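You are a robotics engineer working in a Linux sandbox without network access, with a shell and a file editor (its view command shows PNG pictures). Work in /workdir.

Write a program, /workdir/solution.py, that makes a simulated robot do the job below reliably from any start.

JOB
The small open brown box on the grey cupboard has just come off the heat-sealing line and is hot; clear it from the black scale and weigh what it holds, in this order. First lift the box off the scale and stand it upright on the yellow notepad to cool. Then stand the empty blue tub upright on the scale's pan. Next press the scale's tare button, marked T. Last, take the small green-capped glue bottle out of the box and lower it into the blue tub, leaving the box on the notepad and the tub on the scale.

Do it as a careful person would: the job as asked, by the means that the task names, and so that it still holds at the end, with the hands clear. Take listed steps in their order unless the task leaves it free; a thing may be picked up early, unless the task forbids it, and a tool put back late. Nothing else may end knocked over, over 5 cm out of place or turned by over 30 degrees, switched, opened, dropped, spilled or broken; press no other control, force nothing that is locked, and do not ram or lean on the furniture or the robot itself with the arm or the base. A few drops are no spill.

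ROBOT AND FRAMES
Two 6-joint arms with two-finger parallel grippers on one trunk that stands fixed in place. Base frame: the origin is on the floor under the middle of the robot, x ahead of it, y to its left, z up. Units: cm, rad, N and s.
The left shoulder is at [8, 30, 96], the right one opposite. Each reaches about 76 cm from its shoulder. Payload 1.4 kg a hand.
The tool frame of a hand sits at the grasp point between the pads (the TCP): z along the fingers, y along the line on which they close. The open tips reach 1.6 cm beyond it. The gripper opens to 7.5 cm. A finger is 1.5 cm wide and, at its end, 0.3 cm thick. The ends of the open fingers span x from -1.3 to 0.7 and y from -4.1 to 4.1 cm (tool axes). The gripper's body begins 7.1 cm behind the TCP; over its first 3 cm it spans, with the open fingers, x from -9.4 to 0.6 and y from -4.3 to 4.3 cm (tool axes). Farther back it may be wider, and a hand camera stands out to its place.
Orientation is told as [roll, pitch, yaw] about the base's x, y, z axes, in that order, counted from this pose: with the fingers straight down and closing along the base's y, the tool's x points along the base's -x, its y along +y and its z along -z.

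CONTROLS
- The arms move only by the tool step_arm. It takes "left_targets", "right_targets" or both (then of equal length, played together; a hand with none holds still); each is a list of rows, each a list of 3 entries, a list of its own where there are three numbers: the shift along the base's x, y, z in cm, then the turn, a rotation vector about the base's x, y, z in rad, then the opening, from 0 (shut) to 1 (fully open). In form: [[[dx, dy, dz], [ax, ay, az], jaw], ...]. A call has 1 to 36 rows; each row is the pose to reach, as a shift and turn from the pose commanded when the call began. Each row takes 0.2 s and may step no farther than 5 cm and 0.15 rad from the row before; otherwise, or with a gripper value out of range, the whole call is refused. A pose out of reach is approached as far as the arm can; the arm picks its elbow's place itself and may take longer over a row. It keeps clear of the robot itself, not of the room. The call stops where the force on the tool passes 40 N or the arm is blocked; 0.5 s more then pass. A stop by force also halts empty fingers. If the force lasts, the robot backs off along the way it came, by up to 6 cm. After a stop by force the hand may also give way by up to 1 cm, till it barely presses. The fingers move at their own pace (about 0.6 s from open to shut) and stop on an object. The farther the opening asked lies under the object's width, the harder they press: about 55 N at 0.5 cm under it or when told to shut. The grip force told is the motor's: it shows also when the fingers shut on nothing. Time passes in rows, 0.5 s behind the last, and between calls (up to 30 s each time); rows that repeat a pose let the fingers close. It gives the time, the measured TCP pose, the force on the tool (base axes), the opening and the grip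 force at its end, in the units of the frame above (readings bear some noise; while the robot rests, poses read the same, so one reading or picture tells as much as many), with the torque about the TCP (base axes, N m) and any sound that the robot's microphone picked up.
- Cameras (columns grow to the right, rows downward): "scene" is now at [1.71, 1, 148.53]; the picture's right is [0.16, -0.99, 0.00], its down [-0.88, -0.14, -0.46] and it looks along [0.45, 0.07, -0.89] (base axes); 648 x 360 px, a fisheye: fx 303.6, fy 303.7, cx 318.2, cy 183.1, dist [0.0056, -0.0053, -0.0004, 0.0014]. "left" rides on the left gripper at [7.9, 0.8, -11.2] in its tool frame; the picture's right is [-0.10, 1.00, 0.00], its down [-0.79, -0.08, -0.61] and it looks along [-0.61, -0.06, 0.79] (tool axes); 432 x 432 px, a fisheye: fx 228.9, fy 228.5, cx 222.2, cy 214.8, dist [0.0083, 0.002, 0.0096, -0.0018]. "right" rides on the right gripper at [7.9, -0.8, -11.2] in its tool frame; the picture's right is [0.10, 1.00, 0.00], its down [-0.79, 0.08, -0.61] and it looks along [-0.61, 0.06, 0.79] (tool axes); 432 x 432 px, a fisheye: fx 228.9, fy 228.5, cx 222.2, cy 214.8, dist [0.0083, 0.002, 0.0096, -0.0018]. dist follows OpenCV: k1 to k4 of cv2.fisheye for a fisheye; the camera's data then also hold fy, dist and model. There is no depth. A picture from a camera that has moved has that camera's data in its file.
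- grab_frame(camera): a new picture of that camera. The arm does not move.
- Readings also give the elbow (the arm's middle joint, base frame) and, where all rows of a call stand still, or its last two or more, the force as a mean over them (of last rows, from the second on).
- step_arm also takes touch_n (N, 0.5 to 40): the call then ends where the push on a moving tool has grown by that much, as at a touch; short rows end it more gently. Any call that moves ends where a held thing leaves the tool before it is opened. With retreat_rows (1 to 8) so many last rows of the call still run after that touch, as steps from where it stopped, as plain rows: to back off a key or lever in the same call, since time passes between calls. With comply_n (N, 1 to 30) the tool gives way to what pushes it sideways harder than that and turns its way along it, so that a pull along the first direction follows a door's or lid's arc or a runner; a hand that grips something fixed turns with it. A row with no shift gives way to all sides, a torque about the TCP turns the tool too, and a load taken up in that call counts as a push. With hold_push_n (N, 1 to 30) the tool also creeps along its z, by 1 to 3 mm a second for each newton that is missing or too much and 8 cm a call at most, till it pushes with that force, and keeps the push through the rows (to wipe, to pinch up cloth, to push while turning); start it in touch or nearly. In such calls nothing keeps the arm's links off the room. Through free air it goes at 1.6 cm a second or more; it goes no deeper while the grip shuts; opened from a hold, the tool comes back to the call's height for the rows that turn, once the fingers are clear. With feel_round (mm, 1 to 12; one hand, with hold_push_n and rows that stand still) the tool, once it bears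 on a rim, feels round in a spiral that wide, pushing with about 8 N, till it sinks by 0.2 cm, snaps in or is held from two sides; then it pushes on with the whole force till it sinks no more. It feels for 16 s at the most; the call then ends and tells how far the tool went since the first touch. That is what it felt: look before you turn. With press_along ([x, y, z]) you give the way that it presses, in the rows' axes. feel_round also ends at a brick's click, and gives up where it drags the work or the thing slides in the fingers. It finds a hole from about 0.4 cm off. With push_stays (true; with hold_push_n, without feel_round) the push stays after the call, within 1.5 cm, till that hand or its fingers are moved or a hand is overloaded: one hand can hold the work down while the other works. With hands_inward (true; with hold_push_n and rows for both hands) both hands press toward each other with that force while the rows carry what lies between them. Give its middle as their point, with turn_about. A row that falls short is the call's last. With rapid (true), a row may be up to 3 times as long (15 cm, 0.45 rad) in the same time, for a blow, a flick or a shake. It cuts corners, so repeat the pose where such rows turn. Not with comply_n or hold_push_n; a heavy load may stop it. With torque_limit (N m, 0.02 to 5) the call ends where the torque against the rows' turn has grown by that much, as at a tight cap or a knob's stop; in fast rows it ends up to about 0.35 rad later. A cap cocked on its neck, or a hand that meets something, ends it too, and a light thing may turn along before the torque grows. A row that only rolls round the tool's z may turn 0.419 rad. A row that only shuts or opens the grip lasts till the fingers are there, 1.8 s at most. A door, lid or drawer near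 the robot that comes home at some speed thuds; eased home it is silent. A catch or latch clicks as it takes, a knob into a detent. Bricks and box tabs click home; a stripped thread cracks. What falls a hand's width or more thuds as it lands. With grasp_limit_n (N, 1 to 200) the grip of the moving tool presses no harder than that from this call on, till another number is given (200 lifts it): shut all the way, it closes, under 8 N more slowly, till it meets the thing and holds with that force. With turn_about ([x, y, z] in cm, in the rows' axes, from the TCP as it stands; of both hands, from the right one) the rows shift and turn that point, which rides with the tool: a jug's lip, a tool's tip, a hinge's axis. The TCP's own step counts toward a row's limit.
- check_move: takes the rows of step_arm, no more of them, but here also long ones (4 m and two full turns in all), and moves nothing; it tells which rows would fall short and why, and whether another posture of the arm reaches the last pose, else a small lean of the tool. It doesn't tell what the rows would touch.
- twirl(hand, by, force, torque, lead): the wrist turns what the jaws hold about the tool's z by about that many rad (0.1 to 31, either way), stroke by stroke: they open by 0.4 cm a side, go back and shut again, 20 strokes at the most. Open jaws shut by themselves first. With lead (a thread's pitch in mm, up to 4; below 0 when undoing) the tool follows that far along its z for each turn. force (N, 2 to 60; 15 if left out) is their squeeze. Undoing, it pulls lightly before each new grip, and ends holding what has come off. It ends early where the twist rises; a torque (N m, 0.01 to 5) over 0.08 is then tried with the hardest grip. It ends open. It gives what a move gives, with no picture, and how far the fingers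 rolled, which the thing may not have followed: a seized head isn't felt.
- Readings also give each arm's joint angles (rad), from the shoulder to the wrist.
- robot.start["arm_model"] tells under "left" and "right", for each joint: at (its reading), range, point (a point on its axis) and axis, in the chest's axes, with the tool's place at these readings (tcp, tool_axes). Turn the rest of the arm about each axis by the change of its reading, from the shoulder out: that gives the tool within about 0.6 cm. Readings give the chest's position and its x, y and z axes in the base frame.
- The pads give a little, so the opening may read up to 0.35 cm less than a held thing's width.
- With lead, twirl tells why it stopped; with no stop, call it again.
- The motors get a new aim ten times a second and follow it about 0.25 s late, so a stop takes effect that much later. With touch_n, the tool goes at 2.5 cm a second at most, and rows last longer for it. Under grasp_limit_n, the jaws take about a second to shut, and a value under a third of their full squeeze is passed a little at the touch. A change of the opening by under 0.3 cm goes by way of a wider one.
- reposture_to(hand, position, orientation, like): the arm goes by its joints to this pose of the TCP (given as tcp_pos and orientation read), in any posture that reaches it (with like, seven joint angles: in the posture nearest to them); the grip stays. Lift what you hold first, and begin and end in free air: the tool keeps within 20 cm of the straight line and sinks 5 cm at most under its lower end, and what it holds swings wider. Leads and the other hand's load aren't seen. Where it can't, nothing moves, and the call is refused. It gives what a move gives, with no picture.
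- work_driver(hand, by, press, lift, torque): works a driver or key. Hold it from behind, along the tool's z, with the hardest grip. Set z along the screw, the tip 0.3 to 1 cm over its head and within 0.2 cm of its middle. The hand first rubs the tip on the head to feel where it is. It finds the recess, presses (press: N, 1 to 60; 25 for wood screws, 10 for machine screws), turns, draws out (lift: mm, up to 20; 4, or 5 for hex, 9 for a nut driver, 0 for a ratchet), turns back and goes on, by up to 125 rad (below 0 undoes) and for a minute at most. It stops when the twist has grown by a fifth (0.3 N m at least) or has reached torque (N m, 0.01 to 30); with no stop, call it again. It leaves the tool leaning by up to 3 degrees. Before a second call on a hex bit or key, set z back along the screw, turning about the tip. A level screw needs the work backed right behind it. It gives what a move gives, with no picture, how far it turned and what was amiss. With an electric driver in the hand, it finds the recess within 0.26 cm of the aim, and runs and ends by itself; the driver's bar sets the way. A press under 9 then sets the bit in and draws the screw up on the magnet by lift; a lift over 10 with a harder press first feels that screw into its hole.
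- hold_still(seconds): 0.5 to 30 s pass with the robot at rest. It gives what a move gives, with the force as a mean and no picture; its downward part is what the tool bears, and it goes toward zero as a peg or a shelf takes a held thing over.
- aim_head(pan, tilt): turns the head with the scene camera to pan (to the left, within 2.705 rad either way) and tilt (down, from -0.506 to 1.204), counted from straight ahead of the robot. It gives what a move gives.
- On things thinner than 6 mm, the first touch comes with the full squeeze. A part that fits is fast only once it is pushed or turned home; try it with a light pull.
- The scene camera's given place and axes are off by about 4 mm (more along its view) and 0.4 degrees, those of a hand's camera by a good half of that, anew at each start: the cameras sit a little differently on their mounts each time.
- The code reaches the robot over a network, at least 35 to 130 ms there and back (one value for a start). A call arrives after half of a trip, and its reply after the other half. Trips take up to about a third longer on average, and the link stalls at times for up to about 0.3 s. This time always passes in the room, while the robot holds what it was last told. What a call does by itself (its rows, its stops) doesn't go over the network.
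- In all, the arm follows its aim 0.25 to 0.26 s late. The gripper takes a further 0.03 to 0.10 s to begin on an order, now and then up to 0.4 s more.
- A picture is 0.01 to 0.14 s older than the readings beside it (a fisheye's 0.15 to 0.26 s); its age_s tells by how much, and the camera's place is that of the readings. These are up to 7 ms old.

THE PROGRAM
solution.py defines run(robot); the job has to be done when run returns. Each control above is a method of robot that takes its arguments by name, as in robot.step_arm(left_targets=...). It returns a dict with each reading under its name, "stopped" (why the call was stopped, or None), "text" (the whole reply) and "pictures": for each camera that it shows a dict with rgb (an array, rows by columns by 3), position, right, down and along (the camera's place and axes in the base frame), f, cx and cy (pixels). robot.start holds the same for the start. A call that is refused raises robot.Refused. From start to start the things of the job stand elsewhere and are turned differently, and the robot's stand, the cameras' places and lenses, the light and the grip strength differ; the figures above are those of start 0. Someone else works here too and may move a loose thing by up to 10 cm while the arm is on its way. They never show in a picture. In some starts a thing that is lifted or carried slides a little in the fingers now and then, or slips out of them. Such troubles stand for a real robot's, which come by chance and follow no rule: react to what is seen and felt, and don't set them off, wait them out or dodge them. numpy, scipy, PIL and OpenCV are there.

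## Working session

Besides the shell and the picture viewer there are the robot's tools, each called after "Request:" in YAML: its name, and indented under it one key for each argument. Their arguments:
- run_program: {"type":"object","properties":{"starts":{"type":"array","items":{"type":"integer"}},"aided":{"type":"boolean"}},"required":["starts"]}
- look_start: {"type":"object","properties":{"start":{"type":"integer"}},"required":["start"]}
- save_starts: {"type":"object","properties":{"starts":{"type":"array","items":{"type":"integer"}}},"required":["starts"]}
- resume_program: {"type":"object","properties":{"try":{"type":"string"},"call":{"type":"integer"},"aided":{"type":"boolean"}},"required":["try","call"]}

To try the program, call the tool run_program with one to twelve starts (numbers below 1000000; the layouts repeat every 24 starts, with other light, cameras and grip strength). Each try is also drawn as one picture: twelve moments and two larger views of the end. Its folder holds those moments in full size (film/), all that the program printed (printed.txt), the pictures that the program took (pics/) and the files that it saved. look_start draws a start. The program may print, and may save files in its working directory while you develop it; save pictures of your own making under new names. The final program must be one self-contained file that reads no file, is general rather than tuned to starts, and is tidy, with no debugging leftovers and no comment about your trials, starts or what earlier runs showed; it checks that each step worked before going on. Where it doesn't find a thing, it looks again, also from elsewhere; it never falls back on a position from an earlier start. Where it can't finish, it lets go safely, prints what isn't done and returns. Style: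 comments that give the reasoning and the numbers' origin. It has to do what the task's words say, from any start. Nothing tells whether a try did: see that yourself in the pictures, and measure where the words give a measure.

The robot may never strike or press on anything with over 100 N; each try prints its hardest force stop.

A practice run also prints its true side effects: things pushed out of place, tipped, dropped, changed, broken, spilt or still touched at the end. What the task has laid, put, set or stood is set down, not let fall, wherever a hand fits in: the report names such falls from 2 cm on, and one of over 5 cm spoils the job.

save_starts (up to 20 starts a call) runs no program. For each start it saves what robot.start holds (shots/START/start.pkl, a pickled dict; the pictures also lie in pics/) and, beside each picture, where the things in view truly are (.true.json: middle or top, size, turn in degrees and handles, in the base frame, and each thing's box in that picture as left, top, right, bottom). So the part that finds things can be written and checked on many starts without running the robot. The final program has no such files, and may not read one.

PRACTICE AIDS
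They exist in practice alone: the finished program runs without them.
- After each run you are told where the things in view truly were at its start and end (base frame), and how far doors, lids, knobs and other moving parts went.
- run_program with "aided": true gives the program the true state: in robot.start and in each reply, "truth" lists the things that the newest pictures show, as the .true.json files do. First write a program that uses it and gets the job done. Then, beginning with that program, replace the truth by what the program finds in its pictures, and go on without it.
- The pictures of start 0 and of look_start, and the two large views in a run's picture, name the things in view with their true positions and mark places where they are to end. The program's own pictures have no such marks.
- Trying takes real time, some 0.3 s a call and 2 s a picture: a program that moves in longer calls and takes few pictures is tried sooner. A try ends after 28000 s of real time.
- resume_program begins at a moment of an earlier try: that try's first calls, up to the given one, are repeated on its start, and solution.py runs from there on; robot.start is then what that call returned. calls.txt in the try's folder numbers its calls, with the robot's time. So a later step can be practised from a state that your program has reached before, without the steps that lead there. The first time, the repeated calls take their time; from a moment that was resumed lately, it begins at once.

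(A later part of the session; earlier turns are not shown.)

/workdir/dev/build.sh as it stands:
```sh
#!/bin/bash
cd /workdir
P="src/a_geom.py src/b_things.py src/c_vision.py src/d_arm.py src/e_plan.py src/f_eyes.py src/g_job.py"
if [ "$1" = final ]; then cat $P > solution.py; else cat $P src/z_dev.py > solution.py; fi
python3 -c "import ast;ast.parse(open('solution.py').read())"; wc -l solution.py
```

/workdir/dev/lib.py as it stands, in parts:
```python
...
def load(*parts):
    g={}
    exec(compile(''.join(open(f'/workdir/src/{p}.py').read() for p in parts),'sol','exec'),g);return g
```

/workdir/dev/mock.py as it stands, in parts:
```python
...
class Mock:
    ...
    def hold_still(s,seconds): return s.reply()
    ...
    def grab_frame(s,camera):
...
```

View /workdir/dev/z.png

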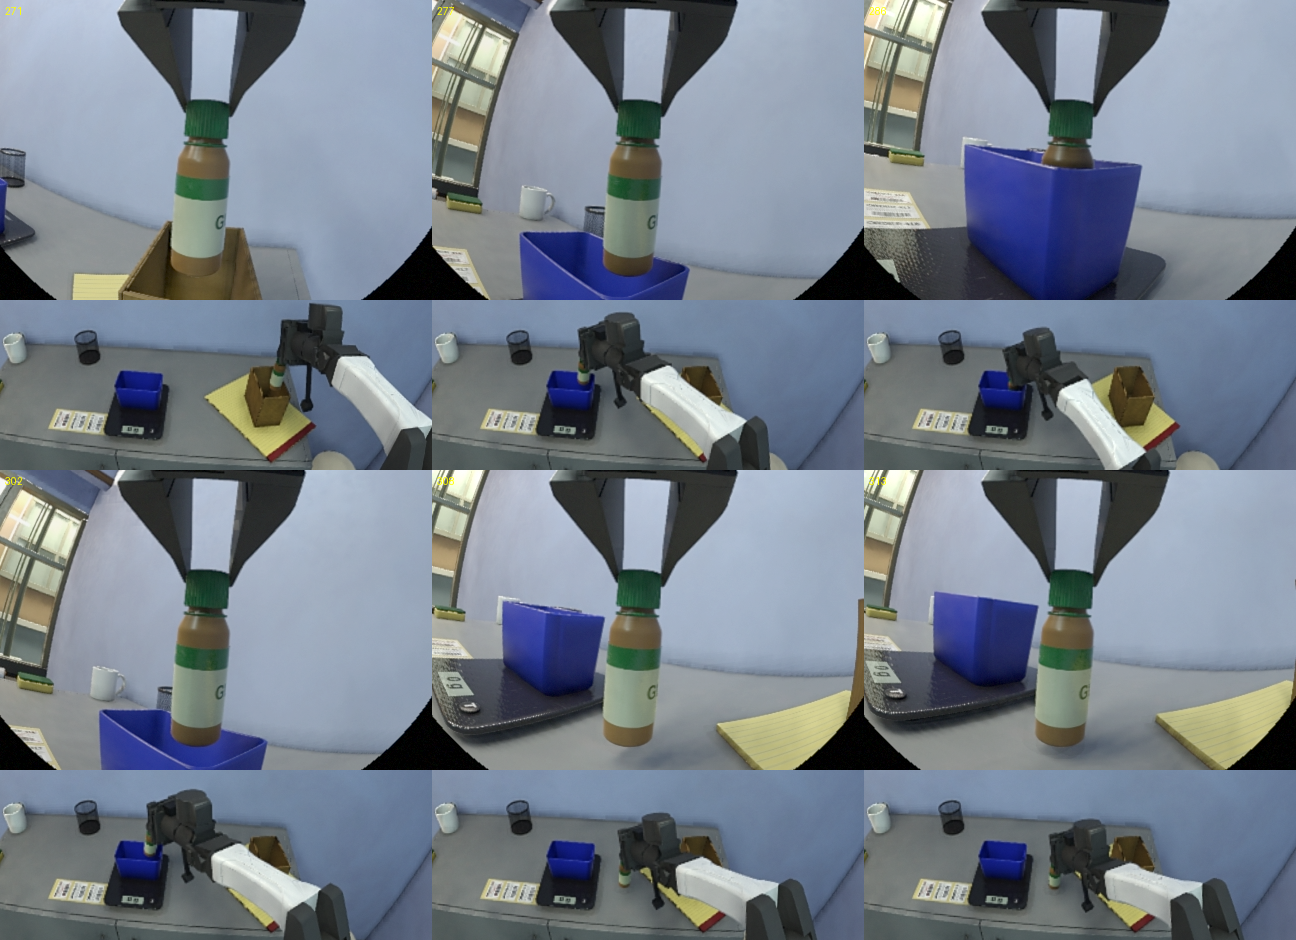

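```bash
cd /workdir; cp solution.py dev/solution_tested.py; dev/build.sh; md5sum dev/solution_tested.py solution.py
```

```text
1826 solution.py
4e81fd0e3eec3328d3d49c8792e412a2  dev/solution_tested.py
90e415bc6e0e8b69eae9071e1cc53c44  solution.py
```

Request:
run_program:
  starts: [96023]
  aided: true

```text
start 96023: the program ran to its end; ended at 477 s after 337 calls; force stops 0; side effects: none; picture: runs/032_start96023/film.png
truly, at the start (base frame, cm): small open box middle [64.8, 16.3, 89.9], turned 0.0 degrees; notepad middle [65.8, -21.1, 82.4], turned 129.0 degrees; blue tub middle [68.3, 40.2, 86.4], turned 134.0 degrees; kitchen scale pan top [64.8, 16.3, 83.8], turned -90.0 degrees; kitchen scale tare button middle [54.4, 10.8, 83.9], slid to -0.0 (shut 0.0, open 0.2); glue bottle middle [64.8, 16.3, 89.4], turned 0.0 degrees; blue tray top [68.3, 40.2, 82.4], turned 134.0 degrees; label backing sheet middle [57.0, 31.0, 82.0], turned 0.0 degrees; shipping label middle [57.0, 28.3, 82.0], turned 0.0 degrees; shipping label middle [57.0, 33.7, 82.0], turned 0.0 degrees; shipping label middle [57.0, 22.9, 82.0], turned 0.0 degrees; crossed-out label middle [57.0, 39.1, 82.1], turned 0.0 degrees; kitchen scale middle [63.0, 16.3, 82.9], turned -90.0 degrees; lid middle [64.8, 16.3, 94.0], turned 0.0 degrees; left grey cupboard door middle [47.7, 47.3, 65.0], turned to 0.0 degrees (shut 0.0, open 108.0); right grey cupboard door middle [47.7, -7.3, 65.0], turned to 0.0 degrees (shut 0.0, open 108.0)
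truly, at the end (base frame, cm): small open box middle [65.9, -21.3, 88.9], turned 10.0 degrees; notepad middle [65.8, -21.1, 82.4], turned 129.0 degrees; blue tub middle [65.6, 16.0, 88.2], turned 89.0 degrees; kitchen scale pan top [64.8, 16.3, 83.8], turned -90.0 degrees; kitchen scale tare button middle [54.4, 10.8, 83.9], slid to -0.0 (shut 0.0, open 0.2); glue bottle middle [66.1, 15.9, 89.5], turned 38.0 degrees; blue tray top [65.6, 16.0, 84.2], turned 89.0 degrees; crossed-out label middle [57.0, 39.1, 82.0], turned 0.0 degrees; shipping label middle [57.0, 33.7, 82.0], turned 0.0 degrees; label backing sheet middle [57.0, 31.0, 82.0], turned 0.0 degrees; shipping label middle [57.0, 28.3, 82.0], turned 0.0 degrees; shipping label middle [57.0, 22.9, 82.0], turned 0.0 degrees; left grey cupboard door middle [47.7, 47.3, 65.0], turned to 0.0 degrees (shut 0.0, open 108.0); lid middle [66.1, 15.8, 94.1], turned 38.0 degrees
truly, parts that move: kitchen scale tare button slides from 0 (shut) to 2 (open) mm: -0 at the start, -0 to 2 on the way, -0 at the end; left grey cupboard door turns from 0 (shut) to 108 (open) degrees: 0 at the start, 0 to 0 on the way, 0 at the end; right grey cupboard door turns from 0 (shut) to 108 (open) degrees: 0 at the start, 0 to 0 on the way, 0 at the end
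```

```bash
cd /workdir; md5sum dev/solution_tested.py; cat > solution.py <<'E'
def run(robot):
    def show(r):
        print({k: v for k, v in r.items() if k.startswith("right") or k in ("t", "stopped", "heard")})
    show(robot.start)
    reply = robot.hold_still(seconds=0.5)
    show(reply)
    for camera in ("scene", "right"):
        robot.grab_frame(camera=camera)
E
```

```text
4e81fd0e3eec3328d3d49c8792e412a2  dev/solution_tested.py
```

Request:
resume_program:
  try: "031_start96023"
  call: 271

```text
start 96023: the program ran to its end; ended at 389 s after 3 calls; force stops 0; side effects: glue bottle/cap is still touched; picture: runs/033_start96023/film.png
truly, at the start (base frame, cm): small open box middle [64.8, 16.3, 89.9], turned 0.0 degrees; notepad middle [65.8, -21.1, 82.4], turned 129.0 degrees; blue tub middle [68.3, 40.2, 86.4], turned 134.0 degrees; kitchen scale pan top [64.8, 16.3, 83.8], turned -90.0 degrees; kitchen scale tare button middle [54.4, 10.8, 83.9], slid to -0.0 (shut 0.0, open 0.2); glue bottle middle [64.8, 16.3, 89.4], turned 0.0 degrees; blue tray top [68.3, 40.2, 82.4], turned 134.0 degrees; label backing sheet middle [57.0, 31.0, 82.0], turned 0.0 degrees; shipping label middle [57.0, 28.3, 82.0], turned 0.0 degrees; shipping label middle [57.0, 33.7, 82.0], turned 0.0 degrees; shipping label middle [57.0, 22.9, 82.0], turned 0.0 degrees; crossed-out label middle [57.0, 39.1, 82.1], turned 0.0 degrees; kitchen scale middle [63.0, 16.3, 82.9], turned -90.0 degrees; lid middle [64.8, 16.3, 94.0], turned 0.0 degrees; left grey cupboard door middle [47.7, 47.3, 65.0], turned to 0.0 degrees (shut 0.0, open 108.0); right grey cupboard door middle [47.7, -7.3, 65.0], turned to 0.0 degrees (shut 0.0, open 108.0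)
truly, at the end (base frame, cm): small open box middle [66.2, -21.2, 88.9], turned 9.0 degrees; notepad middle [65.8, -21.1, 82.4], turned 129.0 degrees; blue tub middle [65.4, 15.8, 88.2], turned 89.0 degrees; kitchen scale pan top [64.8, 16.3, 83.8], turned -90.0 degrees; glue bottle middle [64.7, 12.6, 91.4], turned 38.0 degrees; blue tray top [65.4, 15.8, 84.2], turned 89.0 degrees; lid middle [64.6, 12.6, 95.9], turned 38.0 degrees; kitchen scale middle [63.0, 16.3, 82.9], turned -90.0 degrees; shipping label middle [57.0, 22.9, 82.0], turned 0.0 degrees; shipping label middle [57.0, 28.3, 82.0], turned 0.0 degrees; label backing sheet middle [57.0, 31.0, 82.0], turned 0.0 degrees; shipping label middle [57.0, 33.7, 82.0], turned 0.0 degrees; crossed-out label middle [57.0, 39.1, 82.0], turned 0.0 degrees; pen pot middle [87.0, 39.0, 86.9], turned 0.0 degrees; right grey cupboard door middle [47.7, -7.3, 65.0], turned to 0.0 degrees (shut 0.0, open 108.0); left grey cupboard door middle [47.7, 47.3, 65.0], turned to 0.0 degrees (shut 0.0, open 108.0)
truly, parts that move: kitchen scale tare button slides from 0 (shut) to 2 (open) mm: -0 at the start, -0 to 2 on the way, -0 at the end; left grey cupboard door turns from 0 (shut) to 108 (open) degrees: 0 at the start, 0 to 0 on the way, 0 at the end; right grey cupboard door turns from 0 (shut) to 108 (open) degrees: 0 at the start, 0 to 0 on the way, 0 at the end
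{'stopped': None, 't': 388.1, 'right_tcp_pos': [63.94, 13.8, 100.48], 'right_orientation': [0.124, -1.276, 0.531], 'right_contact_force': [-8.9, -6.7, -1.4], 'right_wrist_torque': [0.11, -0.07, 0.02], 'right_finger_gap': 2.51, 'right_finger_force': 52.0, 'right_joint angles': [0.641, 1.152, 0.0, 0.463, 0.246, 1.553, 0.031], 'right_elbow': [26.84, -14.55, 106.9], "right joints allow a turn about the tool's z of": [1.92, -2.094]}
{'stopped': None, 't': 389.2, 'right_tcp_pos': [63.94, 13.8, 100.49], 'right_orientation': [0.124, -1.276, 0.531], 'right_contact_force': [-9.4, -6.7, -2.0], 'right_mean force': [-8.88, -6.87, -1.86], 'right_wrist_torque': [0.09, -0.04, 0.0], 'right_finger_gap': 2.51, 'right_finger_force': 51.9, 'right_joint angles': [0.641, 1.154, 0.0, 0.463, 0.248, 1.553, 0.031], 'right_elbow': [26.84, -14.55, 106.9]}
```

Request:
resume_program:
  try: "031_start96023"
  call: 272

```text
start 96023: the program ran to its end; ended at 390 s after 3 calls; force stops 1, the hardest at 40 N; side effects: glue bottle/cap is still touched; picture: runs/034_start96023/film.png
truly, at the start (base frame, cm): small open box middle [64.8, 16.3, 89.9], turned 0.0 degrees; notepad middle [65.8, -21.1, 82.4], turned 129.0 degrees; blue tub middle [68.3, 40.2, 86.4], turned 134.0 degrees; kitchen scale pan top [64.8, 16.3, 83.8], turned -90.0 degrees; kitchen scale tare button middle [54.4, 10.8, 83.9], slid to -0.0 (shut 0.0, open 0.2); glue bottle middle [64.8, 16.3, 89.4], turned 0.0 degrees; blue tray top [68.3, 40.2, 82.4], turned 134.0 degrees; label backing sheet middle [57.0, 31.0, 82.0], turned 0.0 degrees; shipping label middle [57.0, 28.3, 82.0], turned 0.0 degrees; shipping label middle [57.0, 33.7, 82.0], turned 0.0 degrees; shipping label middle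 [57.0, 22.9, 82.0], turned 0.0 degrees; crossed-out label middle [57.0, 39.1, 82.1], turned 0.0 degrees; kitchen scale middle [63.0, 16.3, 82.9], turned -90.0 degrees; lid middle [64.8, 16.3, 94.0], turned 0.0 degrees; left grey cupboard door middle [47.7, 47.3, 65.0], turned to 0.0 degrees (shut 0.0, open 108.0); right grey cupboard door middle [47.7, -7.3, 65.0], turned to 0.0 degrees (shut 0.0, open 108.0)
truly, at the end (base frame, cm): small open box middle [66.2, -21.2, 88.9], turned 9.0 degrees; notepad middle [65.8, -21.1, 82.4], turned 129.0 degrees; blue tub middle [65.3, 15.8, 88.2], turned 89.0 degrees; kitchen scale pan top [64.8, 16.3, 83.8], turned -90.0 degrees; kitchen scale tare button middle [54.4, 10.8, 83.9], slid to -0.0 (shut 0.0, open 0.2); glue bottle middle [64.3, 12.4, 89.5], turned 38.0 degrees; blue tray top [65.3, 15.8, 84.2], turned 89.0 degrees; lid middle [64.4, 12.4, 94.1], turned 38.0 degrees; kitchen scale middle [63.0, 16.3, 82.9], turned -90.0 degrees; shipping label middle [57.0, 22.9, 82.0], turned 0.0 degrees; shipping label middle [57.0, 28.3, 82.0], turned 0.0 degrees; label backing sheet middle [57.0, 31.0, 82.0], turned 0.0 degrees; shipping label middle [57.0, 33.7, 82.0], turned 0.0 degrees; crossed-out label middle [57.0, 39.1, 82.0], turned 0.0 degrees; pen pot middle [87.0, 39.0, 86.9], turned 0.0 degrees; right grey cupboard door middle [47.7, -7.3, 65.0], turned to 0.0 degrees (shut 0.0, open 108.0)
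truly, parts that move: kitchen scale tare button slides from 0 (shut) to 2 (open) mm: -0 at the start, -0 to -0 on the way, -0 at the end; left grey cupboard door turns from 0 (shut) to 108 (open) degrees: 0 at the start, 0 to 0 on the way, 0 at the end; right grey cupboard door turns from 0 (shut) to 108 (open) degrees: 0 at the start, 0 to 0 on the way, 0 at the end
{'stopped': 'stopped in row 3 (right hand): the force on the tool passed its limit at 40 N (the readings are from after the stop); the commanded pose is now the measured one', 't': 389.2, 'right_tcp_pos': [63.8, 13.75, 98.45], 'right_orientation': [0.113, -1.237, 0.541], 'right_contact_force': [-6.3, -4.9, -3.4], 'right_wrist_torque': [-0.05, 0.08, 0.06], 'right_finger_gap': 2.51, 'right_finger_force': 52.0, 'right_joint angles': [0.642, 1.171, 0.0, 0.475, 0.257, 1.553, 0.033], 'right_elbow': [27.04, -14.45, 106.5], "right joints allow a turn about the tool's z of": [1.92, -2.094]}
{'stopped': None, 't': 390.3, 'right_tcp_pos': [63.98, 13.77, 98.74], 'right_orientation': [0.115, -1.245, 0.538], 'right_contact_force': [9.3, 7.1, 1.2], 'right_mean force': [7.18, 5.32, 1.06], 'right_wrist_torque': [-0.14, 0.14, 0.04], 'right_finger_gap': 2.51, 'right_finger_force': 52.2, 'right_joint angles': [0.641, 1.189, 0.0, 0.435, 0.271, 1.552, 0.033], 'right_elbow': [27.22, -14.34, 105.99]}
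```

```bash
cd /workdir; cp dev/solution_tested.py solution.py; md5sum solution.py; ls -d runs/03*
```

```text
4e81fd0e3eec3328d3d49c8792e412a2  solution.py
runs/030_start72000
runs/030_start72002
runs/030_start72004
runs/030_start72006
runs/030_start72008
runs/030_start72010
runs/030_start72012
runs/030_start72014
runs/030_start72016
runs/030_start72018
runs/030_start72020
runs/030_start72022
runs/031_start96001
runs/031_start96003
runs/031_start96005
runs/031_start96007
runs/031_start96009
runs/031_start96011
runs/031_start96013
runs/031_start96015
runs/031_start96017
runs/031_start96019
runs/031_start96021
runs/031_start96023
runs/032_start96023
runs/033_start96023
runs/034_start96023
```

```bash
cd /workdir; ls runs/033_start96023/pics runs/034_start96023/pics; python3 - <<'E'
from PIL import Image,ImageDraw
import glob
im=Image.new('RGB',(1200,800))
for i,r in enumerate(('033','034')):
    d='/workdir/runs/%s_start96023/pics/'%r
    q=Image.open(sorted(glob.glob(d+'*_right.png'))[-1]).convert('RGB').crop((0,0,432,300)).rotate(180).point(lambda v:int(255*(v/255)**.7)).resize((600,417),Image.BICUBIC)
    ImageDraw.Draw(q).text((5,5),('before','after')[i],fill='yellow');im.paste(q,(600*i,0))
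    im.paste(Image.open(sorted(glob.glob(d+'*_scene.png'))[-1]).convert('RGB').crop((240,150,390,245)).resize((600,380),Image.BICUBIC),(600*i,420))
im.save('/workdir/dev/z.png')
E
python3 - <<'E'
import json
for f in ('286_right',):
    print(json.load(open('/workdir/runs/031_start96023/pics/%s.json'%f))['position'])
import glob
for r in ('033','034'):
    print(r,json.load(open(sorted(glob.glob('/workdir/runs/%s_start96023/pics/*_right.json'%r))[-1]))['position'])
E
md5sum solution.py runs/030_start72000/solution.py runs/031_start96023/solution.py
```

```text
runs/033_start96023/pics:
312_scene.json
312_scene.png
313_right.json
313_right.png

runs/034_start96023/pics:
314_scene.json
314_scene.png
315_right.json
315_right.png
[53.92, 5.4, 95.66]
033 [54.0, 5.45, 96.14]
034 [53.97, 5.36, 94.85]
4e81fd0e3eec3328d3d49c8792e412a2  solution.py
4e81fd0e3eec3328d3d49c8792e412a2  runs/030_start72000/solution.py
4e81fd0e3eec3328d3d49c8792e412a2  runs/031_start96023/solution.py
```

View /workdir/dev/z.png

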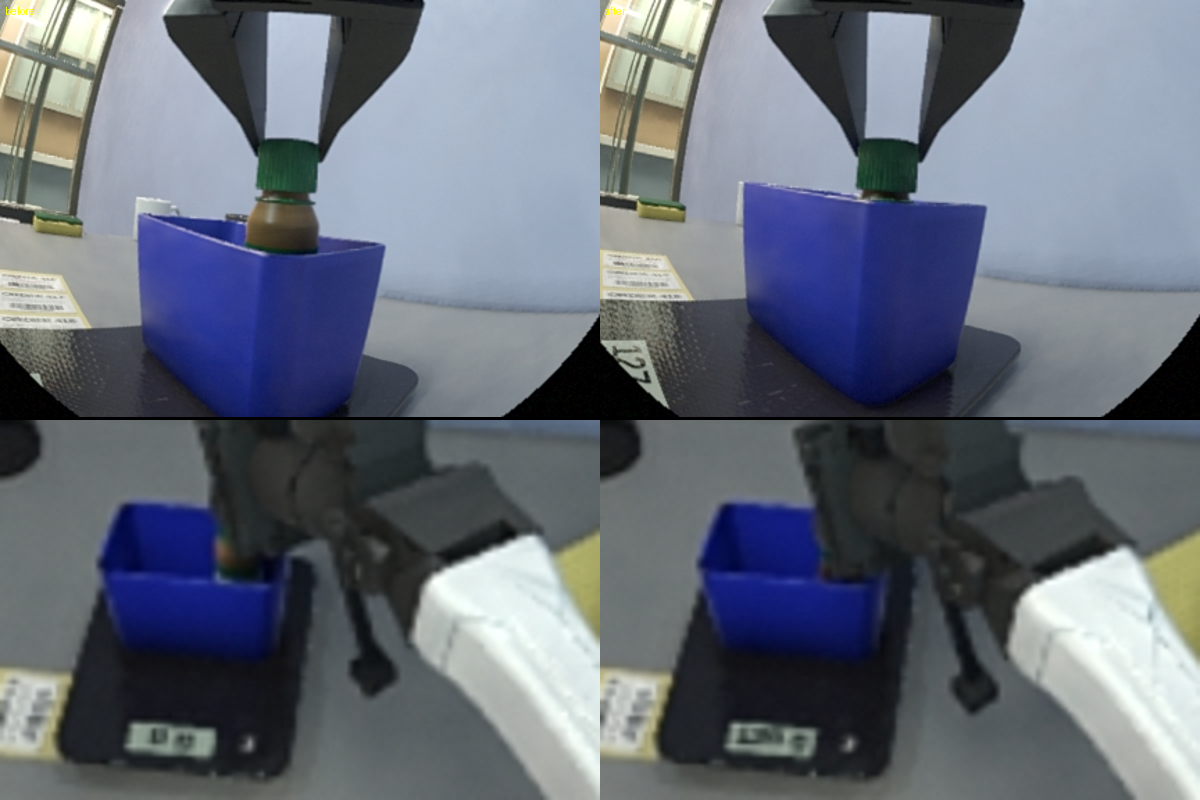

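```bash
cd /workdir && md5sum solution.py dev/solution_tested.py && python3 -m py_compile solution.py && echo compiles && wc -l solution.py && grep -nE "open\(|pickle|imread|imwrite|np\.load|np\.save|truth" solution.py | head
```

```text
4e81fd0e3eec3328d3d49c8792e412a2  solution.py
4e81fd0e3eec3328d3d49c8792e412a2  dev/solution_tested.py
compiles
1699 solution.py
```

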